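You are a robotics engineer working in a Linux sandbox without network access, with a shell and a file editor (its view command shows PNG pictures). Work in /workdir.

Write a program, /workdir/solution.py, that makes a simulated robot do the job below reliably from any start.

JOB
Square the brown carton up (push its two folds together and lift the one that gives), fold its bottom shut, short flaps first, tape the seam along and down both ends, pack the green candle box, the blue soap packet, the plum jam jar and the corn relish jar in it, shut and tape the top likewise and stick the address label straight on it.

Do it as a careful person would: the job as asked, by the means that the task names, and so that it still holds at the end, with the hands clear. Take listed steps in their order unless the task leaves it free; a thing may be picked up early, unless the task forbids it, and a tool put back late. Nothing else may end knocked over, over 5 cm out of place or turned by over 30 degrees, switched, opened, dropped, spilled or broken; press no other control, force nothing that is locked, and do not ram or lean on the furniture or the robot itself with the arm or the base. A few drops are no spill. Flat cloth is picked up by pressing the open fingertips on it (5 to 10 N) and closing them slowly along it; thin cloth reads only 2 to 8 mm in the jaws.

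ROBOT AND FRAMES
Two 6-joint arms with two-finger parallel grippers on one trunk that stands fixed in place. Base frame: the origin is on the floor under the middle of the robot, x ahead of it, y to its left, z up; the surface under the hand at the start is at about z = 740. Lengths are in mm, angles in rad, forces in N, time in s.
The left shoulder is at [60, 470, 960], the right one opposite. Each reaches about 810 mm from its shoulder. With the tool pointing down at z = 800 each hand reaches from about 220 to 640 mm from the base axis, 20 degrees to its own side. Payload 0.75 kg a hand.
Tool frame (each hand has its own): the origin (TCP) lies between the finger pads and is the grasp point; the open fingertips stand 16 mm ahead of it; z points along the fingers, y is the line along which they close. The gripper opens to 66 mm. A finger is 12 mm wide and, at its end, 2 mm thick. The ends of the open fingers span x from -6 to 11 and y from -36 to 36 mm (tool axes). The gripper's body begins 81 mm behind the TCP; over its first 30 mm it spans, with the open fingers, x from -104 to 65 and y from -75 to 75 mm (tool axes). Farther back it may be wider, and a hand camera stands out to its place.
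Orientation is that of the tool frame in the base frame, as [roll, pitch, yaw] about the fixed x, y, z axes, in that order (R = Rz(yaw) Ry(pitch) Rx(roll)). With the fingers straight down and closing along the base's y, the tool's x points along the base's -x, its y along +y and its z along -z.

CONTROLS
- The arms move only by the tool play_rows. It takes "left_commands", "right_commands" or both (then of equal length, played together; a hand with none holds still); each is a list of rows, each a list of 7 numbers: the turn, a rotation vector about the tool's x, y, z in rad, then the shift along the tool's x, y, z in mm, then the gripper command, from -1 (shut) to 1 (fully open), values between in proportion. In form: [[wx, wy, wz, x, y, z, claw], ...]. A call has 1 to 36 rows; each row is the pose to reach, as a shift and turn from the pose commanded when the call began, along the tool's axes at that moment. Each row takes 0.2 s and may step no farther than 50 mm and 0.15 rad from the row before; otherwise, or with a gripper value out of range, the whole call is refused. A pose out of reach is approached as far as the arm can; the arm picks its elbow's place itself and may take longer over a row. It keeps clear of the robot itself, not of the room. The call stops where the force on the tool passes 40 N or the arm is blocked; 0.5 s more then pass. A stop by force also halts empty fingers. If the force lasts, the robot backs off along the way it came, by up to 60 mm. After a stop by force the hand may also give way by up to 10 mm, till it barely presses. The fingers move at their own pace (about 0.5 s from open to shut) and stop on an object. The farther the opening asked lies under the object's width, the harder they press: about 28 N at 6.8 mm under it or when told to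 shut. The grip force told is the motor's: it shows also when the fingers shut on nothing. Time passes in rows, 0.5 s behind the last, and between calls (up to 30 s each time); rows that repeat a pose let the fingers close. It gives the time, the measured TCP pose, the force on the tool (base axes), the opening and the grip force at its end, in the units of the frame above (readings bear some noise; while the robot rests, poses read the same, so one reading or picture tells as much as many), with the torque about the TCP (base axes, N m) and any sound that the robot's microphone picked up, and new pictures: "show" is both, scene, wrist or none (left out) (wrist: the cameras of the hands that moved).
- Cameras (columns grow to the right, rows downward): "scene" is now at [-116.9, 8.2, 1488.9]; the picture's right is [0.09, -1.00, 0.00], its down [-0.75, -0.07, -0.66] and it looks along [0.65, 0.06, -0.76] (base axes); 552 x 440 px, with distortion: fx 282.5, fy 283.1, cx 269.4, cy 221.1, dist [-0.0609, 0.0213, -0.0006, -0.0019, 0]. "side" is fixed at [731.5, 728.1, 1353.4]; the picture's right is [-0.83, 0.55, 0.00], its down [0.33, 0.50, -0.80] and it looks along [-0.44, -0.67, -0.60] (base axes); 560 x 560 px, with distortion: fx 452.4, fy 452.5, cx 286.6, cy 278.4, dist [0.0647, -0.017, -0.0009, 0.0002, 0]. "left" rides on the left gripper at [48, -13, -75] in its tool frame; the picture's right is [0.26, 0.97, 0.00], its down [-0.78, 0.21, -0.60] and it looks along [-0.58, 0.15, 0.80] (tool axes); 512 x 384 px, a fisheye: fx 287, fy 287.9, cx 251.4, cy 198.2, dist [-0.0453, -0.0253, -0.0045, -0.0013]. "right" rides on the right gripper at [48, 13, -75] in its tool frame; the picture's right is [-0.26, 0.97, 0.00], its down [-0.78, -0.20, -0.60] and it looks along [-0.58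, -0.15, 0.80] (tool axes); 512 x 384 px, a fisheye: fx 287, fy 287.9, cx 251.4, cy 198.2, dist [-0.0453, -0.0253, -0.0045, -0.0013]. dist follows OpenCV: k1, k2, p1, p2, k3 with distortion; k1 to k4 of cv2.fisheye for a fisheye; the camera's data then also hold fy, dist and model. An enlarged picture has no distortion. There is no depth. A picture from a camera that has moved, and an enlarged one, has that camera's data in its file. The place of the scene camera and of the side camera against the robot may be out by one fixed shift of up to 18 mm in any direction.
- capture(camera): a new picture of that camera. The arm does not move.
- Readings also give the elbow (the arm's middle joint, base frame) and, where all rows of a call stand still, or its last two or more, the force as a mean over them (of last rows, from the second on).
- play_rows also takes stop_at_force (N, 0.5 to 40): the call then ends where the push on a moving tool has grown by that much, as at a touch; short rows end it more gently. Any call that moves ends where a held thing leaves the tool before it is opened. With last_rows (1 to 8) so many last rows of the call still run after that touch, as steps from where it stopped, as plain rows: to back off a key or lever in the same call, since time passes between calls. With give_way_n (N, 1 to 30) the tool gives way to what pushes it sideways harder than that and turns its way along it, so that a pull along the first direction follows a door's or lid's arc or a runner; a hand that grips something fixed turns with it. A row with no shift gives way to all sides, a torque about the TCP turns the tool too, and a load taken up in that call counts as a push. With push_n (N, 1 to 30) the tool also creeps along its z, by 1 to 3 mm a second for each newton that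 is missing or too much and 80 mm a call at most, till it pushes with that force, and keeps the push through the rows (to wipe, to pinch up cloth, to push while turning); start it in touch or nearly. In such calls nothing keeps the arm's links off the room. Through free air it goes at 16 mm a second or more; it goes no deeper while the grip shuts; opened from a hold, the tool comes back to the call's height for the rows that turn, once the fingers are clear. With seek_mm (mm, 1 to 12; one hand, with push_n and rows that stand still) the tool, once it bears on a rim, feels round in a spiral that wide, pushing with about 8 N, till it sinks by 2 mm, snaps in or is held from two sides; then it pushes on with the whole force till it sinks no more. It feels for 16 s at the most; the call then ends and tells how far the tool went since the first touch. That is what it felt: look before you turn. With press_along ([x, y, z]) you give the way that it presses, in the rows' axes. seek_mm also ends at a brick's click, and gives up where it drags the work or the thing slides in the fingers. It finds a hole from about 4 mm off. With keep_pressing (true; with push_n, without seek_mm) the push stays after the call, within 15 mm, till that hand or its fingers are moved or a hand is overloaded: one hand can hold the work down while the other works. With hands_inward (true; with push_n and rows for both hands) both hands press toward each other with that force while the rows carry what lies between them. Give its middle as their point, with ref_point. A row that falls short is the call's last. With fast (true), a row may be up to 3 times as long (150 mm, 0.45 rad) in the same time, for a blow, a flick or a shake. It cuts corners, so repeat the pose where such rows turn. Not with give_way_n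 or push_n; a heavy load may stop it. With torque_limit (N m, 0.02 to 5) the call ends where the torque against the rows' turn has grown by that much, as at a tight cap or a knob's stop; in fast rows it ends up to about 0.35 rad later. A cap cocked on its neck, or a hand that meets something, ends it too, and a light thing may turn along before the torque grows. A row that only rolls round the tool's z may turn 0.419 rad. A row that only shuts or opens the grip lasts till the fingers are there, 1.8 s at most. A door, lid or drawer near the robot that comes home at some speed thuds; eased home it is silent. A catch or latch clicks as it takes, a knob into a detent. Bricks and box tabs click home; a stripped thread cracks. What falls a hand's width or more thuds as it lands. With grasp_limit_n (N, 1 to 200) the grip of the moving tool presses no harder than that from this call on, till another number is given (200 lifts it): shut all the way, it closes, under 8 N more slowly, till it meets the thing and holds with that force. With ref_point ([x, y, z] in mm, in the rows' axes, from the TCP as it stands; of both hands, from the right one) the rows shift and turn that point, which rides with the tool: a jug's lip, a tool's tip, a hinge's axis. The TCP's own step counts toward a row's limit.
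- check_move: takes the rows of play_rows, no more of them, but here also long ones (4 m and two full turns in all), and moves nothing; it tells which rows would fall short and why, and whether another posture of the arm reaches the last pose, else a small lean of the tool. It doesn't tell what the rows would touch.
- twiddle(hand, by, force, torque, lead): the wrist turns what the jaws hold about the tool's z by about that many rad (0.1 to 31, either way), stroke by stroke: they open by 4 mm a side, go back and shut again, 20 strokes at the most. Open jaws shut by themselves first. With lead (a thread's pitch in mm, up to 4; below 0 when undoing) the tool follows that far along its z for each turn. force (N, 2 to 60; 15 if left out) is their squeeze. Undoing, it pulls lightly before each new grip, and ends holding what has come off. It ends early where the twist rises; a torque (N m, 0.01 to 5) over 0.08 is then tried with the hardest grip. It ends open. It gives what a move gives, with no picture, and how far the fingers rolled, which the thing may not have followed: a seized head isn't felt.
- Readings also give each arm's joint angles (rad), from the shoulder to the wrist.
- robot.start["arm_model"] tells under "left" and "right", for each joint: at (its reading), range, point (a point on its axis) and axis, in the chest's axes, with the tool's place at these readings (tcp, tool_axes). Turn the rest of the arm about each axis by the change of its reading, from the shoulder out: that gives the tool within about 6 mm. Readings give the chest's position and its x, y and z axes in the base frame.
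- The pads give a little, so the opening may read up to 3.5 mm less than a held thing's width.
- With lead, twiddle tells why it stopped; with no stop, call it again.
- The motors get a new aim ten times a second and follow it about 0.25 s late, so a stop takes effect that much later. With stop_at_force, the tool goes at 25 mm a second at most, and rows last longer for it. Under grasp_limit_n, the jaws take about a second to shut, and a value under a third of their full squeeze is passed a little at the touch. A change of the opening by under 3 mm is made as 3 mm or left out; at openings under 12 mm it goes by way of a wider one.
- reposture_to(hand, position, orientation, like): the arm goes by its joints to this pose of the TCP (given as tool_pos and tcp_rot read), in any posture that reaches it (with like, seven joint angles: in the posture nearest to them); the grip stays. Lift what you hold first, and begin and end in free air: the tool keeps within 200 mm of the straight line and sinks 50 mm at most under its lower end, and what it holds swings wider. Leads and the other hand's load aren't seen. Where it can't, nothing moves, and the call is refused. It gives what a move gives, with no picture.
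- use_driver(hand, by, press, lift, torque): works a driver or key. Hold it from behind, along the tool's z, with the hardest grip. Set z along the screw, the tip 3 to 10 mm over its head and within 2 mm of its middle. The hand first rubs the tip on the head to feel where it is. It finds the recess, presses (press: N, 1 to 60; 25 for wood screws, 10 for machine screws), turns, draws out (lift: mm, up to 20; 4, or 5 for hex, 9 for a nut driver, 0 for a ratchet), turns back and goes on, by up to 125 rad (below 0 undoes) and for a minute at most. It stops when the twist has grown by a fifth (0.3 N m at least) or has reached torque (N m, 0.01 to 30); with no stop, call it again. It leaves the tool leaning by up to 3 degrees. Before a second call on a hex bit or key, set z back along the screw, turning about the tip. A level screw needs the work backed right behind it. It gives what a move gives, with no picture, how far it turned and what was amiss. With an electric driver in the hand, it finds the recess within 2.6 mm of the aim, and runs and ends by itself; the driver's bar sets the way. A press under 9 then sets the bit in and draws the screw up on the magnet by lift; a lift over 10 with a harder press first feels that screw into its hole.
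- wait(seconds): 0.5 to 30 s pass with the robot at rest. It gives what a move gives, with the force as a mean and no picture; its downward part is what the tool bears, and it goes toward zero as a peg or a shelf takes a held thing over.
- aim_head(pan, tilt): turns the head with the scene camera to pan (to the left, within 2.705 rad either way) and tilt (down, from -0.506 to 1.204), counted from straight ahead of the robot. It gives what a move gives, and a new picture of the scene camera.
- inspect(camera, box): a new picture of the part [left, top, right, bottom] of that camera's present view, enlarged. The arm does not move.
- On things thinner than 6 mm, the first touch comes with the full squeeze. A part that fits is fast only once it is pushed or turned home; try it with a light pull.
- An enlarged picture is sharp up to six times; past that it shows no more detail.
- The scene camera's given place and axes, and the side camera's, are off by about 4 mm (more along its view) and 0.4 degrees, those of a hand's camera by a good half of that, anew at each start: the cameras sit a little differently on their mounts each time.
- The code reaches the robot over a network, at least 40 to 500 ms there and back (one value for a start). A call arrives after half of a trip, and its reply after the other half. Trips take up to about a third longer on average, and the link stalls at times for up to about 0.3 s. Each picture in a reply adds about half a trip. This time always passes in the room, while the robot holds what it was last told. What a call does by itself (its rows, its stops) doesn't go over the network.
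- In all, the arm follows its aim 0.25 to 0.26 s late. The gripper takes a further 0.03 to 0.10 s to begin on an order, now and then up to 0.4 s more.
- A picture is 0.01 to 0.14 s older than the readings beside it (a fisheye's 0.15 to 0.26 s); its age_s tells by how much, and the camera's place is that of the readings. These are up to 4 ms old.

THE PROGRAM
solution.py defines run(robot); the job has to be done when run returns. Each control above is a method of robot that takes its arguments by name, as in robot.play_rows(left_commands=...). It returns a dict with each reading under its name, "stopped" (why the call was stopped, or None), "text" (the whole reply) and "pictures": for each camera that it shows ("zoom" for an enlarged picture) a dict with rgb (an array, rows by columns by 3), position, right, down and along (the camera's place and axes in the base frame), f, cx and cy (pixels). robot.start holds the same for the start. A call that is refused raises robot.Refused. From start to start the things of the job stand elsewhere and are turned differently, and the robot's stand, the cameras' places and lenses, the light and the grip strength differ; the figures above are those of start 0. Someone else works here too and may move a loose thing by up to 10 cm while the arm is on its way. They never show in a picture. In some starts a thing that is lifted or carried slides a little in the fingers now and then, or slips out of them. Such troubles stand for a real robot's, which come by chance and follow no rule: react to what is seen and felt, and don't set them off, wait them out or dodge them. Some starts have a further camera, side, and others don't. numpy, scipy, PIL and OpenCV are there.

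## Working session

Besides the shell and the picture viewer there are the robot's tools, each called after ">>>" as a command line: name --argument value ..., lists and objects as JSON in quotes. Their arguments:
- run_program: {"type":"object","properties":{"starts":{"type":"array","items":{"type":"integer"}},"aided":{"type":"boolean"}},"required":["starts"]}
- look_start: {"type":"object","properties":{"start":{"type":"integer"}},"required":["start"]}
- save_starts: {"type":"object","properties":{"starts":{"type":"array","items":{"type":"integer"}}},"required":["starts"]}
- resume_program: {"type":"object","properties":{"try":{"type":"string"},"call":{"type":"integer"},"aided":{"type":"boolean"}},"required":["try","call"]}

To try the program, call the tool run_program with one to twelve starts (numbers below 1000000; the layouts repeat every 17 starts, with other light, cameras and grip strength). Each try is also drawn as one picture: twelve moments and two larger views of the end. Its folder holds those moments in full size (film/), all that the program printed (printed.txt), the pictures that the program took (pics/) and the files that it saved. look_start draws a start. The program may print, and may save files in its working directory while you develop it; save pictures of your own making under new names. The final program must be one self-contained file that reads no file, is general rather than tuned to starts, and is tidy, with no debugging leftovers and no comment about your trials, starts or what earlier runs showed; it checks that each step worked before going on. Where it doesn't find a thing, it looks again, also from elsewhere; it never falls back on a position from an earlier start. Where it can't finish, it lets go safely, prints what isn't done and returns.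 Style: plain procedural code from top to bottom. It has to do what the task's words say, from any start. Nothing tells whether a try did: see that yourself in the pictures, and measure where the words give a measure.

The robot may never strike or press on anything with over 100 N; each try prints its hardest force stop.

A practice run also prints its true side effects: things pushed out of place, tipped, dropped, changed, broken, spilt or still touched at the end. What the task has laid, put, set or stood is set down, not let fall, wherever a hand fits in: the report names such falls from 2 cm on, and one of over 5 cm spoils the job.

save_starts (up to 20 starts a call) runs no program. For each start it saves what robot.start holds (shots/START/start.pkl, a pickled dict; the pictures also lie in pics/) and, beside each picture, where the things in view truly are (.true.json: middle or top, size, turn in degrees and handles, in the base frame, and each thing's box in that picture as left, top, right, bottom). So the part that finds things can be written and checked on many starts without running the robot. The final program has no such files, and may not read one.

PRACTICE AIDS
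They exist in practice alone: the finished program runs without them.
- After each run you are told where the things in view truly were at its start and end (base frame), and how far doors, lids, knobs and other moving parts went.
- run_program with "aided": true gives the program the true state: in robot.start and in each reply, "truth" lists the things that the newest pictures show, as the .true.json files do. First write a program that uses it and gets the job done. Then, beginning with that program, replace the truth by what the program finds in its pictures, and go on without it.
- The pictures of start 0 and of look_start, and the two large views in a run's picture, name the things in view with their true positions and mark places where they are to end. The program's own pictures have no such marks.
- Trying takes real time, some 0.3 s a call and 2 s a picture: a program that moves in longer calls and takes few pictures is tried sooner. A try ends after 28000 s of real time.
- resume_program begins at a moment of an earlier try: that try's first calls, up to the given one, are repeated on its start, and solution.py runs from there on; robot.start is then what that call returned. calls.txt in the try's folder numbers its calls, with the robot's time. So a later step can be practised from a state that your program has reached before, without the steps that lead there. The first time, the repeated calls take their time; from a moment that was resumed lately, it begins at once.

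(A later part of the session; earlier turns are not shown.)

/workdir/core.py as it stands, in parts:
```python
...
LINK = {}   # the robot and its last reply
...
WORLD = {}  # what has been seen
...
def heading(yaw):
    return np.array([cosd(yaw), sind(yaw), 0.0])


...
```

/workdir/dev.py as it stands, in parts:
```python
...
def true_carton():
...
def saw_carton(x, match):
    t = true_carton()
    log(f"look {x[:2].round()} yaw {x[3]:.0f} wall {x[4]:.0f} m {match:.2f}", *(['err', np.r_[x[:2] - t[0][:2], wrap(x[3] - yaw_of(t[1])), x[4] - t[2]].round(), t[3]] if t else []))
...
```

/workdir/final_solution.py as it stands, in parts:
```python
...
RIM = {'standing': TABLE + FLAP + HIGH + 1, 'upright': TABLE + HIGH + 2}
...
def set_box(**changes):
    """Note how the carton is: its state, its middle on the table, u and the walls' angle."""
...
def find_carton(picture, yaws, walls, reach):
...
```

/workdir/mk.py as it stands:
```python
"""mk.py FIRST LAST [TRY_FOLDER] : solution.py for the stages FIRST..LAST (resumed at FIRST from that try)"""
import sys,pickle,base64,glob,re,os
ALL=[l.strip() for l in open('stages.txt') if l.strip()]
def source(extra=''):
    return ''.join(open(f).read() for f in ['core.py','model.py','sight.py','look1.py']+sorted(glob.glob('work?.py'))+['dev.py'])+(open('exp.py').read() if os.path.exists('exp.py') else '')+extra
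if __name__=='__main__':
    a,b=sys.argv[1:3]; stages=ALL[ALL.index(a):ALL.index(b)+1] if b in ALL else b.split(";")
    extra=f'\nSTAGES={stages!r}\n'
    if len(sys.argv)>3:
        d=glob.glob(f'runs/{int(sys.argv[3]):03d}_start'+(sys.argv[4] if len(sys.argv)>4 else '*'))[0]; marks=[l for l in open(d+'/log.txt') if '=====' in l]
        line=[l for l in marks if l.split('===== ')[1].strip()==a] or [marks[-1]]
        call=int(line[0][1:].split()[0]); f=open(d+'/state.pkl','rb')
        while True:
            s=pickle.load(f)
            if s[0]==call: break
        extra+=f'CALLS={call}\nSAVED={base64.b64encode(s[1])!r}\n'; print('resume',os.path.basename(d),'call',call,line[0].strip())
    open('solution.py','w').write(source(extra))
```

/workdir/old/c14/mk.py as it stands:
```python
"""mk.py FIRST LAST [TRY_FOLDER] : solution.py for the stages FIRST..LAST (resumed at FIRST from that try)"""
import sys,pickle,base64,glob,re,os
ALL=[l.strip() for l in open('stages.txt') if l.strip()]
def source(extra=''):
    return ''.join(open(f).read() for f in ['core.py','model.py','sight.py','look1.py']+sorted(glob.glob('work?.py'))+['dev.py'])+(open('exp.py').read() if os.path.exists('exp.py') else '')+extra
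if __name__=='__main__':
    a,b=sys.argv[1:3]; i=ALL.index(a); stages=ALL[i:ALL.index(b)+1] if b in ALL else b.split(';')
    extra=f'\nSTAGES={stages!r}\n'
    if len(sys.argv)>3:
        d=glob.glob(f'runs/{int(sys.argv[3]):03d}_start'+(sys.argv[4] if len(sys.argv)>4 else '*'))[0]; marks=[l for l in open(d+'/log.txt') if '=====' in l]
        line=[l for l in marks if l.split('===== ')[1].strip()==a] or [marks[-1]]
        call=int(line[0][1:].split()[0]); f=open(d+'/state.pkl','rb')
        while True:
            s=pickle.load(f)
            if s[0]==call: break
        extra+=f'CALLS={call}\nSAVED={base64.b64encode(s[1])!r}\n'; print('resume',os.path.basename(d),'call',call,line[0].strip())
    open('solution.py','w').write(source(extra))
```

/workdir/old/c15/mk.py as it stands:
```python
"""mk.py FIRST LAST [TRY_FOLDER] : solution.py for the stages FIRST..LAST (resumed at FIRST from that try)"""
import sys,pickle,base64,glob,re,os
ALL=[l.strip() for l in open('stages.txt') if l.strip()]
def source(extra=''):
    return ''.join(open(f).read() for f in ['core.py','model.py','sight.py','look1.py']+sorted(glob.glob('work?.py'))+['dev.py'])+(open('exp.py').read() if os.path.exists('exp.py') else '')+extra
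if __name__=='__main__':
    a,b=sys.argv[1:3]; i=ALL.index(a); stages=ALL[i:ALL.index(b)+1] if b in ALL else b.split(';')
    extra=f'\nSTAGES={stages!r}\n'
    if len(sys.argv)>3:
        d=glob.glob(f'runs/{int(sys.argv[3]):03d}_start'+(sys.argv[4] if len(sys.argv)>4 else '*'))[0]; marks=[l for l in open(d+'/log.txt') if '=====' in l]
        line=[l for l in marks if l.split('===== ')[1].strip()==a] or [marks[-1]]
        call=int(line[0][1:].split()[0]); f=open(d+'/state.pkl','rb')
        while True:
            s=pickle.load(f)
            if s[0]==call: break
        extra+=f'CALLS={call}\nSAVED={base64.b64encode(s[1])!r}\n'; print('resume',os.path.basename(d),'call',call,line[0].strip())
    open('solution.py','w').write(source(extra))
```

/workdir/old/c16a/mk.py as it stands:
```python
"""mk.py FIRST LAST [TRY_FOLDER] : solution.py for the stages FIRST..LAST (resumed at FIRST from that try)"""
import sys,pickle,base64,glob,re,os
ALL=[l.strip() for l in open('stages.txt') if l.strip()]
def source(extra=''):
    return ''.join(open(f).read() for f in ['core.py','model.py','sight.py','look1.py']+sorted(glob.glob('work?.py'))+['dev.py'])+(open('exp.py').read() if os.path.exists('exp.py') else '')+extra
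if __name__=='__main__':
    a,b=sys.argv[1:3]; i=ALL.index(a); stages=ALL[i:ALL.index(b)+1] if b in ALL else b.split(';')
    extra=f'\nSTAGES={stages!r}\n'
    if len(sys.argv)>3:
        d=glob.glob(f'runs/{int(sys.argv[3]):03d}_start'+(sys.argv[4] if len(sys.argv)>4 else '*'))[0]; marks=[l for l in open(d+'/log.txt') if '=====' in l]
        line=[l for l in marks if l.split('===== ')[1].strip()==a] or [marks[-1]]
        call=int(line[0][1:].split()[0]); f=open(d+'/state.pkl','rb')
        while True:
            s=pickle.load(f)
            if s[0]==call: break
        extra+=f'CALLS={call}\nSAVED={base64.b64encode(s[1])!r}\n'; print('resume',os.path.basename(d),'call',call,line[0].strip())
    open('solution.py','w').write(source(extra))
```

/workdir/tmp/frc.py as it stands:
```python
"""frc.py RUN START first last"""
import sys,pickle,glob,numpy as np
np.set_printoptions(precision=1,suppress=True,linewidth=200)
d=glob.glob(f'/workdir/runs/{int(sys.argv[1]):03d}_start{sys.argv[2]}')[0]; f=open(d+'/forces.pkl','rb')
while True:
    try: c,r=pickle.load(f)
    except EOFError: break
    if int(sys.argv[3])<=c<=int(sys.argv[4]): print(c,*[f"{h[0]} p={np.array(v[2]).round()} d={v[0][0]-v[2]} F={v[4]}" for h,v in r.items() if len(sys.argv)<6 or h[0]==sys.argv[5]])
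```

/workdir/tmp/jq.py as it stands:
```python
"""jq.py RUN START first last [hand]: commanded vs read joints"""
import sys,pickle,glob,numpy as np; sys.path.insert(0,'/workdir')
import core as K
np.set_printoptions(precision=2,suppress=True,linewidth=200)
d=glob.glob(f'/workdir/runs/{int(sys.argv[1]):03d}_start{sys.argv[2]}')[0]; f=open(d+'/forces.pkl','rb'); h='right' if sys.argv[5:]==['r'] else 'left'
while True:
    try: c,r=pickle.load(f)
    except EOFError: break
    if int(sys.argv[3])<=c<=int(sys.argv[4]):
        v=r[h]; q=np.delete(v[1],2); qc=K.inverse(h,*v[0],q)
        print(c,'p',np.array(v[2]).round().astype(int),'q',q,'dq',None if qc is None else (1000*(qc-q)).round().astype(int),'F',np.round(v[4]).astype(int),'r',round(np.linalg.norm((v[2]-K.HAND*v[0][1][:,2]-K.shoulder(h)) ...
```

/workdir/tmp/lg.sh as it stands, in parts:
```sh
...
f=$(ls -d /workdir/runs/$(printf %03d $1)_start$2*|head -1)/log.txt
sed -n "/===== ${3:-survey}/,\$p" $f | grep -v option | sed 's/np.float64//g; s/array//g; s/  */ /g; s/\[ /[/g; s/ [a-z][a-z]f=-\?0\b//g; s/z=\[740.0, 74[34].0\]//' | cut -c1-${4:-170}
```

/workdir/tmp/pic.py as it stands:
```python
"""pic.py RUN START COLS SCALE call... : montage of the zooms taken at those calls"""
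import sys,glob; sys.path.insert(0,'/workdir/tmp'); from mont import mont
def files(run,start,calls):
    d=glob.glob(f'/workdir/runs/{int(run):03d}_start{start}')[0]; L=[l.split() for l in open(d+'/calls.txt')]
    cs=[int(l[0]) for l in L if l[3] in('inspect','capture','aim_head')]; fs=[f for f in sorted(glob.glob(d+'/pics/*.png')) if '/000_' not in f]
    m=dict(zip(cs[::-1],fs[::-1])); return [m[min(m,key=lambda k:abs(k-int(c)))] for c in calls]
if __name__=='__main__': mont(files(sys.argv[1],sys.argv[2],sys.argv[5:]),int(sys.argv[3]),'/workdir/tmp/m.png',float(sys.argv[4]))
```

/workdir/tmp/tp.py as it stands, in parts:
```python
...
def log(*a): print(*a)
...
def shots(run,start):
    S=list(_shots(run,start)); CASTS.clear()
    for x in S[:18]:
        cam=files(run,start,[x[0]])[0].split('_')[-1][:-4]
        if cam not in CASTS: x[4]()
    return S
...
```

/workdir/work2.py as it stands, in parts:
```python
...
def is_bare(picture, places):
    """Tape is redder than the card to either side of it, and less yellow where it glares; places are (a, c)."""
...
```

```bash
cd /workdir && export OMP_NUM_THREADS=1; cat work2.py
```

```text
# ------------------------------------------------------------------- taping
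# Gun axes: x runs from the handle to the nose, y toward the roll, z up while it lies.

ROLLER = np.array([141, -50.5, 0])
GRIP = np.array([-55, -17, -4.0])
HELD = (turn(Y, 14) @ np.diag([1.0, -1, -1])).T  # the gun's axes in those of the tool
RAISINGS = [(toward, draw) for toward in (-119, -102) for draw in (0.7, 0.3)]
GUN_BALLS = np.array([(141, -50, -14, 14), (141, -50, 14, 14), (110, -35, 0, 30), (32, 8, 0, 58),
                      (-35, -15, -5, 26), (-90, -17, 0, 16), (-140, -17, 0, 16)], float)
GUN_HULL = np.array([centre + radius * heading(yaw) + z * Z for yaw in range(0, 360, 15)
                     for centre, radius, zs in ((ROLLER, 12, (-28, 26)), ([32, 8, 0], 54, (-24, 24))) for z in zs]
                    + [(-35, -35, -29), (-35, 10, -29)])


def gun_axes(yaw, dip, roll):
    return turn(Z, yaw) @ turn(Y, dip) @ turn(X, roll)


def gun_key(roller, G):
    """The key that brings the held gun's roller to a point and its axes to G."""
    offset, held = WORLD['hold']
    R = G @ held.T
    return roller - R @ offset, R, 0


def taping_key(a, b, c, dip, twist=0, swing=0):
    """The gun leans against the way the wrist gives; it also gives in the jaws like a spring, which twist winds up."""
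    u = WORLD['box']['u']
    position, R, opening = gun_key(at(a, b, c), turn(u, 2) @ gun_axes(yaw_of(-u) + swing, dip, 90))
    return position, R @ turn(Z, twist), opening


def raising_keys(toward, draw):
    """The gun is too heavy to lift lying flat, so it is turned upright with its nose on the table.

    Where it lies far out or points outward, the hand is canted to reach it.
    """
    centre, yaw = WORLD['things']['red tape gun']
    lying = gun_axes(yaw, 0, 0)
    reach = np.linalg.norm((centre + lying @ GRIP - shoulder('left'))[:2])
    cant = np.clip(max((reach - 525) / 3.6, (yaw + 76) / 3), 0, 22)
    keys = []
    for dip, roll, share, height in ((0, cant, 0, -cant / 3), (10, 1.5 * cant, 0, 0), (25, 10 + 1.3 * cant, 0, 0),
                                     (42, 28 + cant, 0.15, 0), (60, 42 + cant / 2, 0.4, 0), (74, 60, 0.7, 35),
                                     (80, 90, 1, 90)):
        G = gun_axes(yaw + share * (toward - yaw), dip, roll)
        nose = centre + lying @ (ROLLER + draw * (1 - cosd(dip)) * (GRIP - ROLLER))
        nose[2] = TABLE + height - ((GUN_HULL - ROLLER) @ G.T)[:, 2].min()
        keys.append(gun_key(nose, G))
    return keys + [shifted(keys[-1], 30 * Z), gun_key(nose + 110 * Z, gun_axes(-130, 82, 90))]


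def grip(name, options, width, skip=('arm',)):
    """Shut the left jaws on a thing by the best of the lists of keys, whose second key is the grip."""
    for _ in range(4):
        keys = approach({'left': options}, lambda: look_from_hand(name), (*skip, name))['left']
        try:
            move('left', keys[1], step=15)
            if lag('left', -Z) < 8:
                jaws('left', 0)
            if aim('left')[2] == 0 and abs(gap('left') - width) < 7:
                WORLD['held'] = name, keys
                return keys
        except Trouble as trouble:
            print(trouble)
        move('left', shifted(aim('left'), 0, OPEN), shifted(aim('left'), 0, OPEN), keys[0])
        park('left')
        look_at_goods()
    raise Trouble(f'the {name} cannot be gripped')


def take_gun():
    WORLD['hold'] = HELD @ (ROLLER - GRIP), HELD

    def options():
        taping = [taping_key(0, 150, 60, 85), taping_key(-160, 0, 0, 92), taping_key(150, 0, -35, 0)]
        return [[shifted(up[0], 60 * Z, 54), shifted(up[0], 0, 54), *up, *taping]
                for up in (raising_keys(*way) for way in RAISINGS)]

    keys = grip('red tape gun', options, 22, ('carton', 'arm'))
    ARM['left']['load'] = np.c_[(GUN_BALLS[:, :3] - GRIP) @ HELD.T, GUN_BALLS[:, 3]]
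    del WORLD['blocks']['red tape gun']
    WORLD.setdefault('gun home', WORLD['things']['red tape gun'])
    move('left', *keys[3:9], step=15, bend=4.5)
    move('left', *keys[9:11], step=25, bend=4.5)
    note('gun up')


def pried():
    """The angle by which the gun's handle has levered the jaws open."""
    return np.interp(gap('left'), [22, 23, 24.6, 26.9, 30.1], [0, 5, 11, 18, 26])


def look_at_held_gun():
    """See how the gun hangs in the hand, where it can slip and swing; say how well it matches."""
    (position, R), (offset, held) = pose('left'), WORLD['hold']
    parts = [*LOOKS['red tape gun'][0][:2], slab((32, -50, -24), (125, -40, 24))]
    if gap('left') < 12:
        raise Trouble('the tape gun is not in the hand')

    def model(x):
        return [position + (x[:3] + (part - GRIP) @ (spin(x[3:]) @ HELD).T) @ R.T for part in parts]

    def fit_from(guess):
        return fit(picture, signs, model, [*guess[:5], pried()], [5, 4, 6, 3, 8, 3], (40, 30, 20, 12, 8, 5, 4, 4))

    picture = zoom(position + R @ (offset - held @ ROLLER), 210)
    signs = evidence(picture, LOOKS['red tape gun'][2](picture))
    last = np.r_[offset - held @ (ROLLER - GRIP), np.degrees(rotvec(held @ HELD.T))]
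    x, _, match = fit_from(last - np.clip(last / 2, -5, 5))
    slipped = max((fit_from([slide, 0, out, 0, swing]) for slide in (0, 25, 50) for out in (0, 25)
                   for swing in (-40, -20, 0, 20)), key=lambda found: found[2] - np.linalg.norm(found[0][:3]) / 300)
    if match < 0.36 or slipped[2] > match + 0.17:
        x, _, match = slipped
    held = spin(x[3:]) @ HELD
    saw_held(x, match, held)
    if match > 0.36:
        WORLD['hold'] = x[:3] + held @ (ROLLER - GRIP), held
    return match


def roll(*places, step=8):
    keys = [taping_key(*place) for place in places]
    check('left', keys)
    LINK['heard'] = ''
    move('left', *keys, step=step, bend=4.5)
    log('   roller', where(pose('left')[0] + pose('left')[1] @ WORLD['hold'][0]).round(), 'lag', [round(lag('left', d)) for d in (*box_axes(), Z)], 'F', [round(push('left', d)) for d in (*box_axes(), Z)], round(gap('left'),1), LINK['heard'][-40:])
    return LINK['heard']


def aim_gun(*place):
    """Bring the roller to a place in free air, and put right how the gun is seen to hang there."""
    for _ in range(3):
        move('left', taping_key(*place), step=15, bend=4.5)
        settle('left')
        before = WORLD['hold']
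        if look_at_held_gun() < 0.15:
            raise Trouble('the tape gun hangs askew')
        if np.linalg.norm(WORLD['hold'][0] - before[0]) < 4 and angle_between(WORLD['hold'][1], before[1]) < 3:
            return


def on_seam(a, c):
    return a, 8, c, np.interp(a, [-112, -80, 119], [84, 82, 78])


def press_roller(a):
    """Step the roller down onto the seam until it bears with 8 N; return the height that it is aimed at."""
    look_at_carton()
    aim_gun(*on_seam(a, 26))
    least = lag('left', -Z)
    for c in range(22, -46, -4):
        roll(on_seam(a, c))
        least = min(least, lag('left', -Z))
        if lag('left', -Z) - least > 8 * give('left', Z) or (DRY and c < -8):
            return c
    raise Trouble('the roller felt nothing')


def tab_end():
    """The top's tape ends above where the bottom's comes up."""
    return -55 if WORLD['box']['state'] == 'standing' else -39


def bring_gun():
    """Take the gun to the near end; where it slides in the jaws on the way, it is laid down and taken anew."""
    way = [(40, 170, 50, 85), (-120, 120, 50, 90), (-155, 20, 30, 90)]
    for allowed in (19, 22, 25, np.inf):
        take_gun()
        roll(*way, step=25)
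        aim_gun(*on_near_wall(-156, -10))
        offset, held = WORLD['hold']
        if np.linalg.norm((offset - held @ (ROLLER - GRIP))[::2]) < allowed:
            return
        roll(*way[::-1], step=25)
        put_gun_back()


def on_near_wall(a, c, twist=0):
    return a, 5, c, 87, twist, 3


def tape_near_end():
    """Start the tape low on the near wall; the right hand keeps the carton from sliding.

    The hand twists the gun, which pries the jaws open, until the tape is heard to rip off the roll, and a little more.
    """
    bear('right', 21)
    for more in (6, 12):
        roll(on_near_wall(-152, tab_end()), on_near_wall(-143, tab_end()))
        for twist in range(4, 25, 4):
            if 'rip' in roll(on_near_wall(-127, tab_end(), twist), step=4) or DRY and twist > 20:
                break
        twist += more
        if 'rip' in roll(on_near_wall(-127, tab_end(), twist), on_near_wall(-127, -12, twist), step=4) or more > 6 or DRY:
            break
        roll(on_near_wall(-150, -20))
        aim_gun(*on_near_wall(-156, -10))
    roll(on_near_wall(-127, -5, twist), on_near_wall(-128, 7), (-116, 5, 24, 86), step=4)


def tape_along():
    """The roller and the first stretch of tape hold the flaps, so the right hand can make way."""
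    c = press_roller(-112)
    roll(on_seam(-92, c))
    ease('right')
    u, n = box_axes()
    move('right', *[shifted(aim('right'), way) for way in (30 * Z + 10 * u, 45 * Z + 45 * u, 60 * Z + 45 * u - 150 * n)])
    for a in np.linspace(-50, 116, 5):
        if 'rip' not in roll(on_seam(a, c)) and not DRY:
            roll(on_seam(a, 26))
            c = press_roller(a - 60)
            roll(on_seam(a, c))


def tape_far_end():
    """Dab the tape over the far edge, roll it down and tip the blade against it; the right hand backs the carton.

    Where the jaws are pried open, the gun's nose runs down the wall by itself.
    """
    def stop_keys(R):
        return [tips_at(at(a, 0, c), R, OPEN) for a, c in ((-165, 20), (-140, -22), (-122, -22))]

    look_at_carton()
    keys = approach({'right': lambda: [stop_keys(slanting(0, lean, flip)) for lean in (50, 40, 30) for flip in (-1, 1)]},
                    look_at_carton)['right']
    roll((119, 0, 30, 70), step=12)
    for force in (7.5, 9, 10.5):
        roll((155, 0, 35, 35), (150, 0, 24, 0), step=12)
        look_at_carton()
        u = WORLD['box']['u']
        move('right', *stop_keys(keys[0][1])[1:], step=10)
        look_at_held_gun()
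        roll((152, 0, 22, 0))
        aim_gun(152, 0, 6, 0)
        free, level = lag('left', -u), pried()
        for c in range(-2, -31, -7):
            roll((152, 0, c, 0), (152, 0, c, 0), (118, 0, c, 0), step=5)
            pressed = lag('left', -u) - free
            deep = 118 - np.clip(1.3 * (force * give('left', u) - pressed), 0, 14) * (pressed > 5)
            roll((deep, 0, c, 0), step=4)
            sunk = 3.4 * (pried() - level)
            if sunk > 30 or c + lag('left', -Z) < -7 and lag('left', -u) - free > 5 + (118 - deep) / 5 or (DRY and c < -5):
                break
        heard = roll((deep, 0, tab_end() + sunk / 2 - np.clip(lag('left', -Z), 2, 8), 0), step=4)
        if 'rip' in heard and lag('left', -Z) < 9.5 or sunk > 30 or force > 10 or DRY:
            break
        roll((deep + 25, 0, tab_end(), 30), (165, 0, tab_end(), 50), (160, 0, 30, 50))
    roll((deep + 16, 0, tab_end() + 4, 30), (deep + 16, 0, tab_end() + 4, 62, -8), step=5)
    roll((170, 0, tab_end(), 60), (165, 30, 50, 70), step=15)
    withdraw('right', 60)


def lowering_keys():
    """With its nose on the table, the gun swings back in the jaws to how it was taken."""
    offset, held = WORLD['hold']
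    WORLD['hold'] = offset + (HELD - held) @ (ROLLER - GRIP), HELD
    options = [[aim('left'), *raising_keys(*way)[::-1]] for way in RAISINGS]
    return options[choose('left', options, ('carton', 'arm', 'leaflet'), held=True)[0]]


def put_gun_back():
    """A gun that lay at the end of the arm's reach is laid down a little nearer."""
    centre, yaw = WORLD['gun home']
    out = (centre - shoulder('left')) * [1, 1, 0]
    centre = centre - unit(out) * np.clip(np.linalg.norm(out) - 550, 5, 22)
    WORLD['things']['red tape gun'] = centre, yaw
    move('left', lowering_keys()[1], step=25, bend=4.5)
    settle('left')
    look_at_held_gun()
    keys = lowering_keys()
    move('left', *keys[1:3], step=25, bend=4.5)
    move('left', *keys[3:], step=12, bend=4.5)
    set_thing('red tape gun', [*centre[:2], yaw])
    let_go(54)
    nudge('left', 80 * Z)


def is_bare(picture, places):
    """Tape is redder than the card to either side of it, and less yellow where it glares; places are (a, c)."""
    def excess(colour):
        on, beside = (np.median(sample(picture[colour], project(picture, np.array(
            [[at(a, b, c) for b in across] for a, c in places]))), 1) for across in (range(-14, 15, 4), (-60, -45, 45, 60)))
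        return on - beside

    signs = excess('red') - np.minimum(excess('yellow'), 0) / 3
    log('   tape', (100 * signs).round())
    return signs < 0.035


def bare_places():
    """The head looks at the seam and the near end, the left hand at the far end."""
    u, n = box_axes()
    tab = np.array([(LONG / 2 + CARD, c) for c in (-10, -21, -32)])
    views = viewing_postures('left', at(LONG / 2, 0, -20), -u - 0.7 * n - 0.8 * Z, 0.15, 220)
    travel('left', min(views, key=lambda q: np.abs(q - ARM['left']['q']).sum()), OPEN)
    far_end = glance('left')
    park(*HANDS)
    return np.r_[is_bare(look_at_carton(), [*tab * [-1, 1], *[(a, 1) for a in np.linspace(-108, 108, 16)]]),
                 is_bare(far_end, tab)]


def tape_seam():
    bring_gun()
    tape_near_end()
    tape_along()
    WORLD['taped'] = WORLD['box']['state']
    tape_far_end()
    put_gun_back()
```

```bash
cd /workdir && export OMP_NUM_THREADS=1; grep -n "^def locate" -A45 sight.py; cat > tmp/fit116.py <<'E'
import sys,re; sys.path.insert(0,'/workdir/tmp')
from tp import *
for call,stage,truth,box,get in shots(106,116):
    if call in (133,136):
        p=get(); LINK['reply']={'time':0}; LINK['last_truth']=list(truth.values())
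        for w in (0,10,-25,-60,30):
            x,m,k=find_carton(p,(0,-12,12),(w,),130); print(call,w,round(k),end=' '); saw_carton(x,m)
E
python3 tmp/fit116.py; python3 tmp/pic.py 106 116 3 1 126 133 136
```

```text
134:def locate(picture, signs, model, guesses, spread, reach):
135-    """Slide each guess over the table by up to reach, then fit the best ones; x begins with the place.
136-
137-    Returns x, the share of the outline that matches, and marks that grow with the area that does.
138-    """
139-    small = cv2.resize(signs, [n // 4 for n in signs.shape[::-1]], interpolation=cv2.INTER_AREA)
140-
141-    def slide(x, reach):
142-        parts = model(x)
143-        centre = np.vstack(parts).mean(0)
144-        pad = int(min(80, reach * picture['f'] / np.linalg.norm(centre - picture['position']) / 4))
145-        shape = silhouette(picture, parts, 0.25)
146-        scores = cv2.matchTemplate(np.pad(small, pad), 1.6 * shape - 0.6 * cv2.dilate(shape, np.ones((5, 5))),
147-                                   cv2.TM_CCORR)
148-        _, score, _, best = cv2.minMaxLoc(scores)
149-        shift = on_plane(picture, project(picture, centre) + 4 * (np.array(best) - pad), centre[2]) - centre
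150-        return score, np.r_[x[:2] + shift[:2], x[2:]]
151-
152-    slid = sorted((slide(np.array(x, float), reach) for x in guesses), key=lambda s: -s[0])
153-    fits = [fit(picture, signs, model, slide(x, reach / 4)[1], spread, (16, 10, 6, 4, 4)) for _, x in slid[:3]]
154-    return max(((x, match, slide(x, 0)[0] * (3 + match)) for x, _, match in fits), key=lambda f: f[2])
155-
156-
157-# ------------------------------------------------------ what things look like
158-
159-CUBE = np.array([(i, j, k) for i in (0, 1) for j in (0, 1) for k in (0, 1)], float)
160-
161-
162-def carton_parts(state, x):
163-    """x: middle, yaw, the walls' angle, then the folds of the upper and of the lower flaps.
164-
165-    The flaps are counted front, far, back, near.
166-    """
167-    u, wall = heading(x[3]), x[4]
168-    if state == 'lying':
169-        frame, height = np.c_[u, -Z, np.cross(Z, u)], CARD + SHORT / 2 * sind(wall)
170-    else:
171-        frame, height = np.c_[u, np.cross(Z, u), Z], RIM[state] - TABLE - HIGH / 2
172-    corners = [LONG / 2 * i * X + SHORT / 2 * j * heading(wall) for i, j in ((-1, 1), (1, 1), (1, -1), (-1, -1))]
173-    parts = []
174-    for i, corner in enumerate(corners):
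175-        side = corners[(i + 1) % 4] - corner
176-        along = unit(side)
177-        out, crease = np.array([-along[1], along[0], 0]), HIGH / 2 + 1 - 4 * (i % 2)
178-        parts.append(corner - crease * Z + CUBE @ [side, CARD * out, 2 * crease * Z])
179-        for up, fold in ((Z, x[5 + i]), (-Z, x[9 + i])):
133 0 15099 look [ 390. -154.] yaw 104 wall 128 m 0.89 err [ 2.  4. -0. -1.] 
133 10 15120 look [ 390. -154.] yaw 104 wall 128 m 0.90 err [ 2.  4. -0. -1.] 
133 -25 12675 look [ 345. -125.] yaw 105 wall 99 m 0.63 err [-44.  32.   1. -30.] 
133 -60 9313 look [325. -92.] yaw 105 wall 67 m 0.42 err [-63.  66.   1. -62.] 
133 30 11827 look [ 395. -172.] yaw 104 wall 142 m 0.45 err [  7. -15.  -0.  13.] 
136 0 11075 look [ 345. -125.] yaw 105 wall 99 m 0.66 err [-44.  33.   1. -30.] 
136 10 10952 look [ 381. -116.] yaw 105 wall 99 m 0.63 err [ -9.  43.   1. -30.] 
136 -25 8189 look [ 318. -100.] yaw 107 wall 76 m 0.39 err [-71.  59.   3. -53.] 
136 -60 6427 look [ 396. -182.] yaw 102 wall 41 m 0.23 err [  7. -24.  -2. -88.] 
136 30 12491 look [ 390. -154.] yaw 104 wall 128 m 0.85 err [ 1.  5. -0. -1.] 
```

View /workdir/tmp/m.png

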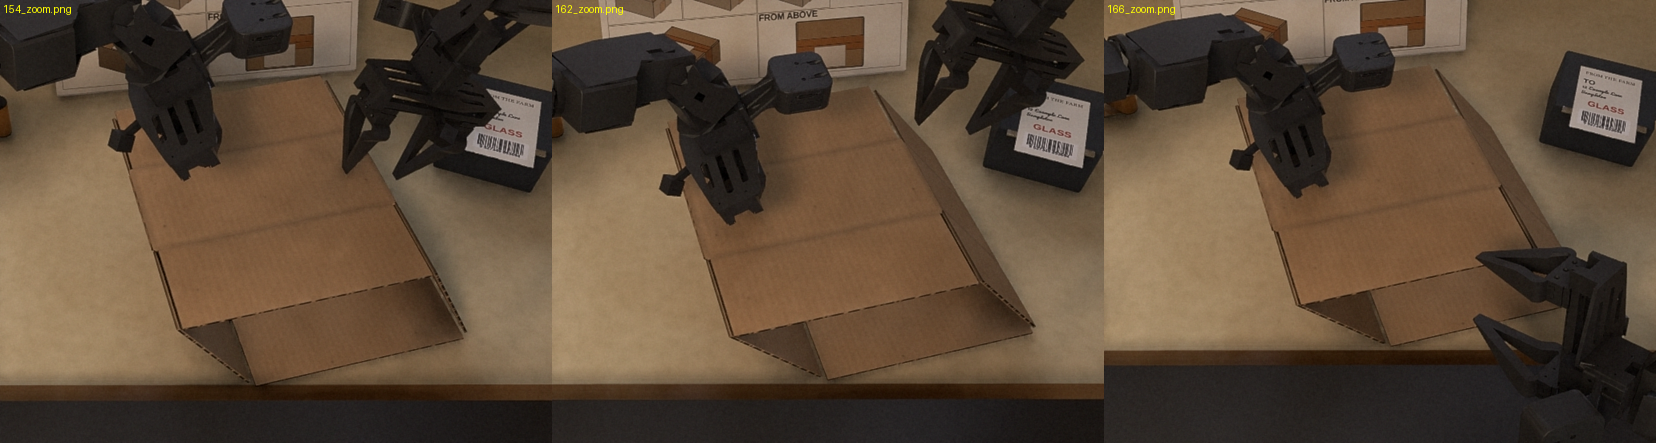

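```bash
cd /workdir && export OMP_NUM_THREADS=1; cat > tmp/flipcheck.py <<'E'
import sys,re; sys.path.insert(0,'/workdir/tmp')
from tp import *
for run,start in [(106,s) for s in (90,89,96,102,103,104,105,109,112,116,118)]:
    L=open(f'/workdir/runs/{run}_start{start}/log.txt').read().split('\n')
    calls=[int(l[1:].split()[0]) for l in L if '===== turn_for_taping2' in l]+([357] if start==90 else [])
    c0=[int(l[1:].split()[0]) for l in L if '===== turn_top_up' in l][0]
    for call,stage,truth,box,get in shots(run,start):
        if call in calls or call==c0-1:
            p=get(); t=truth['brown carton']; LINK['reply']={'time':0}
            x,m,_=find_carton(p,(0,-12,12),(0,),130); set_box(middle=x[:2], u=heading(x[3]), wall=x[4])
            print(start,call,box['state'],'true yaw',t['yaw'],end=' ')
            top = RIM['standing'] + 1 - RIM[WORLD['box']['state']]
            is_bare(p, [(a, top) for a in np.linspace(-108, 108, 16)])
E
python3 tmp/flipcheck.py; python3 tmp/frc.py 106 103 142 147; python3 tmp/jq.py 106 103 142 147 r; for s in 104 105 109 112; do c=$(grep -A4 "===== fold_bottom" runs/106_start$s/log.txt | grep -v option| tail -1 | sed 's/\[\([0-9]*\) .*/\1/'); echo $s; python3 tmp/frc.py 106 $s $((c+1)) $((c+9)) r; done
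```

```text
90 318 standing true yaw -140.0    tape [11. 10.  9. 10. 10. 10.  9.  9. 10.  8.  8.  8.  8.  9. 10.  8.]
90 357 standing true yaw 24.0    tape [ 0.  4. -1. -1.  2.  2.  3.  1.  2.  4.  4.  3.  3.  1. -2. -0.]
90 379 upright true yaw -177.0    tape [ 9. 10.  9.  9. 10.  9.  9.  9.  7.  9.  8.  9.  9. 10.  8.  8.]
89 298 standing true yaw -144.0    tape [10.  9.  9.  9.  8.  8.  8.  8.  8.  8.  9.  9.  8.  8.  7.  8.]
89 321 upright true yaw 24.0    tape [ 1.  0. -1. -1. -0.  0. -2. -0.  3.  3. -0. -0. -1. -0. -0.  0.]
96 321 standing true yaw -142.0    tape [10. 10. 10. 10. 10.  9. 10. 10.  9.  8.  8.  8.  8.  7.  8.  8.]
96 345 upright true yaw 24.0    tape [-0.  2. -1. -1.  1.  2.  2.  3.  3.  3.  2.  0. -1. -1.  0.  0.]
102 306 standing true yaw -143.0    tape [13. 11. 10. 10. 10. 10. 10.  9.  9.  8.  9.  9.  9.  9.  8.  9.]
102 328 upright true yaw 24.0    tape [-0.  0.  0. -1. -0. -1.  2.  4.  3.  4.  1.  1.  2. -0. -0. -1.]
103 313 standing true yaw -145.0    tape [16. 15. 14. 13. 13. 13. 12. 11. 11. 11. 11. 11. 11. 11. 10. 11.]
103 334 upright true yaw 23.0    tape [ 0.  0. -2.  2.  1.  1. -3.  1.  4.  4.  3.  2.  2.  2. -1.  0.]
104 312 standing true yaw -142.0    tape [14. 13. 12. 12. 12. 11. 11. 10.  9.  9.  9.  9.  9.  9.  9.  8.]
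104 333 upright true yaw 24.0    tape [ 1.  1.  9.  1.  2. -0.  2.  5.  5.  5.  2.  1.  0.  1. -1. -0.]
105 300 standing true yaw -144.0    tape [15. 12. 12. 11. 11. 12. 11. 11. 10. 10. 10. 10.  9.  9. 10. 10.]
105 322 upright true yaw 24.0    tape [  1.  -1.   1.   1.   3.   1. -12.   2.   5.   4.   2.   1.   1.   0.   0.   1.]
109 265 standing true yaw -145.0    tape [16. 14. 13. 13. 14. 13. 13. 12. 12. 12. 13. 11. 11. 11. 11. 11.]
109 288 upright true yaw 24.0    tape [ 1. -1.  0. -1.  0. -1. -6. -1.  3.  3.  3.  2.  1.  2. -0.  0.]
112 332 standing true yaw -142.0    tape [12. 11. 12. 11. 11. 11. 10. 10.  9.  9.  9.  9.  8.  9.  8.  8.]
112 355 upright true yaw 25.0    tape [ 2. -2.  0.  1. -0. -1. -0.  1.  2.  2.  2.  3.  0. -0. -0.  0.]
116 354 standing true yaw -146.0    tape [15. 14. 12. 12. 11. 11. 10. 10. 10. 10. 10.  9. 10.  9.  9.  9.]
116 376 upright true yaw 23.0    tape [ 0.  1.  0.  0.  1. -1. -4.  2.  4.  6.  3.  3. -0.  1. -1.  0.]
118 274 standing true yaw -141.0    tape [14. 12. 11. 11. 11. 10. 10.  9.  9.  8.  8.  8.  8.  8.  7.  8.]
118 296 upright true yaw 24.0    tape [ 1. -1.  3.  1.  1.  2.  4.  6.  6.  4.  2.  2.  2. -1.  0.  0.]
142 l p=[ 344.   99. 1005.] d=[ 6.2  3.5 -3.5] F=[-4.7, -0.5, 8.0] r p=[ 203.  -70. 1000.] d=[ 1.9  2.9 -2.2] F=[0.3, -4.0, -0.6]
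143 l p=[ 344.   99. 1005.] d=[ 6.2  3.5 -3.5] F=[-5.0, -0.4, 8.5] r p=[ 203.  -68. 1001.] d=[ 1.1  4.4 -3.1] F=[-0.1, -3.4, 0.1]
144 l p=[ 356.  108. 1004.] d=[-5.8 -5.1 -3. ] F=[-1.1, 5.3, 1.8] r p=[288. -42. 962.] d=[  0.  -10.5 -43.1] F=[-5.7, -2.2, 22.7]
145 l p=[ 356.  108. 1004.] d=[-6.1 -5.2 -2.9] F=[-0.1, 3.7, 1.8] r p=[287. -48. 954.] d=[  4.6 -19.  -62.6] F=[-10.9, -5.1, 34.7]
146 l p=[ 358.  109. 1004.] d=[-8.1 -6.7 -3. ] F=[1.8, 0.3, 5.3] r p=[285. -47. 953.] d=[  6.1 -21.6 -66.5] F=[-1.8, -1.2, -0.3]
147 l p=[ 358.  109. 1004.] d=[-8.1 -6.6 -3. ] F=[1.3, -0.6, 6.6] r p=[268. -71. 947.] d=[-3.3 -1.8  4.7] F=[1.5, 4.4, -0.4]
142 p [ 203  -70 1000] q [ 1.61  0.07  2.   -1.14  1.05  1.8 ] dq [ -8  12 -13  11  -5 -10] F [ 0 -4 -1] r 343
143 p [ 203  -68 1001] q [ 1.6   0.07  2.   -1.13  1.04  1.79] dq [-10  12 -15  17 -15 -22] F [ 0 -3  0] r 343
144 p [288 -42 962] q [ 1.32  0.15  2.08 -1.58  0.6   1.99] dq [-6 72 21 24 -1 -2] F [-6 -2 23] r 354
145 p [287 -48 954] q [ 1.32  0.16  2.1  -1.57  0.61  2.  ] dq [-23 110  26  37  -9  -5] F [-11  -5  35] r 359
146 p [285 -47 953] q [ 1.32  0.16  2.1  -1.57  0.61  1.99] dq [-34 112  30  46 -23 -10] F [-2 -1  0] r 360
147 p [268 -71 947] q [ 1.36  0.1   2.17 -1.45  0.64  1.93] dq [  9 -18   8   6   7  -6] F [2 4 0] r 319
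104
173 r p=[ 199.  -62. 1003.] d=[ 2.2 -1.7 -8. ] F=[-0.6, 0.8, 1.3]
175 r p=[ 200.  -63. 1002.] d=[ 1.3  2.9 -2.1] F=[0.2, -5.3, -1.5]
176 r p=[292. -44. 934.] d=[ -4.   -4.5 -16.2] F=[2.4, 2.5, 7.3]
177 r p=[291. -46. 927.] d=[ -5.4  -5.5 -18.2] F=[2.4, 2.7, 8.9]
178 r p=[291. -46. 927.] d=[ -7.   -5.1 -19.7] F=[2.0, 2.6, 12.6]
179 r p=[291. -46. 927.] d=[ -7.2  -5.8 -20.8] F=[4.2, 3.6, 13.8]
181 r p=[255. -83. 908.] d=[ 0.4  2.  -3.4] F=[-2.4, -4.0, 0.5]
105
152 r p=[ 196.  -58. 1000.] d=[ 3.1 -1.5 -9.2] F=[-0.1, 0.3, 1.9]
154 r p=[ 198.  -60. 1000.] d=[ 1.2 -0.5 -4.3] F=[0.7, 1.3, 1.3]
155 r p=[198. -57. 997.] d=[ 1.9  3.6 -3.6] F=[-0.8, -4.1, 0.0]
156 r p=[292. -41. 929.] d=[ -3.7  -3.6 -16.1] F=[2.8, 1.9, 6.0]
157 r p=[291. -42. 926.] d=[ -5.7  -5.4 -20.3] F=[4.4, 4.7, 10.9]
158 r p=[290. -43. 926.] d=[ -7.5  -5.2 -23.4] F=[5.4, 3.8, 15.1]
159 r p=[290. -43. 926.] d=[ -8.9  -5.4 -26.5] F=[5.4, 3.7, 17.9]
109
131 r p=[ 193.  -60. 1000.] d=[  4.2  -1.4 -10.3] F=[0.1, -0.1, 0.8]
133 r p=[195. -60. 999.] d=[ 3.4  3.1 -5.2] F=[1.1, -4.1, 0.0]
134 r p=[197. -57. 996.] d=[ 2.4  4.4 -5.7] F=[-0.3, -3.9, -1.0]
135 r p=[287. -42. 927.] d=[ -2.4  -2.9 -17.4] F=[2.5, 1.9, 6.8]
136 r p=[286. -43. 924.] d=[ -4.1  -4.1 -21.5] F=[4.6, 3.5, 9.6]
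137 r p=[286. -43. 924.] d=[ -6.6  -3.9 -25.8] F=[4.2, 2.2, 18.0]
138 r p=[286. -43. 924.] d=[ -7.9  -4.9 -29.6] F=[4.7, 2.1, 19.4]
112
189 r p=[224. -59. 990.] d=[ 0.9 -3.5 -7.7] F=[0.3, 0.2, 0.3]
191 r p=[224. -64. 991.] d=[ 0.6 -1.8  9.6] F=[0.3, 5.2, -0.7]
192 r p=[319. -47. 927.] d=[ -4.1  -4.3 -17.3] F=[2.5, 2.0, 7.7]
193 r p=[318. -48. 925.] d=[ -6.2  -5.9 -23.6] F=[2.3, 1.0, 12.4]
194 r p=[318. -48. 925.] d=[ -8.2  -7.  -29.7] F=[2.4, 1.7, 21.1]
195 r p=[318. -48. 924.] d=[ -9.3  -8.4 -35.2] F=[3.7, 2.7, 26.3]
197 r p=[289. -91. 890.] d=[-0.   3.  -2.4] F=[-2.5, -4.2, 1.5]
```

```bash
cd /workdir && export OMP_NUM_THREADS=1; cat > tmp/fitall.py <<'E'
import sys,re,time; sys.path.insert(0,'/workdir/tmp')
from tp import *
import tp
from multiprocessing import Pool
def one(a):
    run,start=a; out=[]
    for call,stage,truth,box,get in shots(run,start):
        if stage in('stand_up','square_up') and box['wall']>80 and box['state']=='lying' and 'zoom' in files(run,start,[call])[0]:
            p=get(); LINK['last_truth']=list(truth.values()); t=true_carton()
            if t is None or 'tilt' in t[3]: continue
            W=(0,-20,20,-45,-70); t0=time.time()
            a=find_carton(p,(0,-12,12),W,130); t1=time.time(); b=max((find_carton(p,(0,-12,12),(w+1e-6,),130) for w in W),key=lambda f:f[2]); t2=time.time()
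            e=[(round(np.linalg.norm(x[:2]-t[0][:2])),round(x[4]-t[2]),round(m,2)) for x,m,_ in (a,b)]
            out.append((run,start,call,stage,e,round(t1-t0,1),round(t2-t1,1)))
    return out
A=[(int(d.split('/')[-1][:3]),int(d.split('start')[1])) for d in sorted(glob.glob('/workdir/runs/10[26]_start*')) if d[-1].isdigit()]
n=0
with Pool(2) as P:
    for out in P.imap(one,A):
        for o in out:
            n+=1
            if max(o[4][0][0],o[4][1][0])>9: print(*o)
print(n,o)
E
time python3 tmp/fitall.py 2>&1 | sed 's/np.float64//g' | tail -40
```

```text
102 78 177 stand_up [(89, -18, (0.27)), (89, -18, (0.27))] 0.1 0.4
102 80 116 stand_up [(79, -8, (0.2)), (79, -8, (0.2))] 0.1 0.5
102 87 145 stand_up [(85, 18, (0.26)), (85, 18, (0.26))] 0.1 0.5
102 88 141 stand_up [(93, 18, (0.25)), (100, 35, (0.28))] 0.1 0.5
102 89 124 stand_up [(90, -3, (0.3)), (90, -3, (0.3))] 0.1 0.5
102 90 152 stand_up [(92, -8, (0.19)), (92, -8, (0.19))] 0.1 0.5
102 91 134 stand_up [(10, -1, (0.81)), (10, -1, (0.81))] 0.1 0.5
102 91 141 stand_up [(10, -1, (0.84)), (10, -1, (0.84))] 0.1 0.5
102 91 143 stand_up [(10, -1, (0.85)), (9, -1, (0.85))] 0.1 0.5
102 91 154 stand_up [(97, 36, (0.35)), (97, 36, (0.35))] 0.1 0.5
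102 92 123 stand_up [(94, 28, (0.25)), (94, 28, (0.25))] 0.1 0.5
102 94 140 stand_up [(93, 29, (0.27)), (93, 29, (0.27))] 0.1 0.5
multiprocessing.pool.RemoteTraceback: 
"""
Traceback (most recent call last):
  File "/workdir/tmp/fitall.py", line 7, in one
    for call,stage,truth,box,get in shots(run,start):
                                    ~~~~~^^^^^^^^^^^
  File "/workdir/tmp/tp.py", line 13, in shots
    S=list(_shots(run,start)); CASTS.clear()
  File "/workdir/tmp/tp.py", line 20, in _shots
    for call,stage,truth,arms,box in unpickle(d+'/truth.pkl'):
                                     ~~~~~~~~^^^^^^^^^^^^^^^^
  File "/workdir/tmp/tp.py", line 8, in unpickle
    f=open(f,'rb')
FileNotFoundError: [Errno 2] No such file or directory: '/workdir/runs/102_start96/truth.pkl'
"""

The above exception was the direct cause of the following exception:

Traceback (most recent call last):
  File "/workdir/tmp/fitall.py", line 19, in <module>
    for out in P.imap(one,A):
               ~~~~~~^^^^^^^
FileNotFoundError: [Errno 2] No such file or directory: '/workdir/runs/102_start96/truth.pkl'
real	0m28.030s
user	0m55.008s
sys	0m0.243s
```

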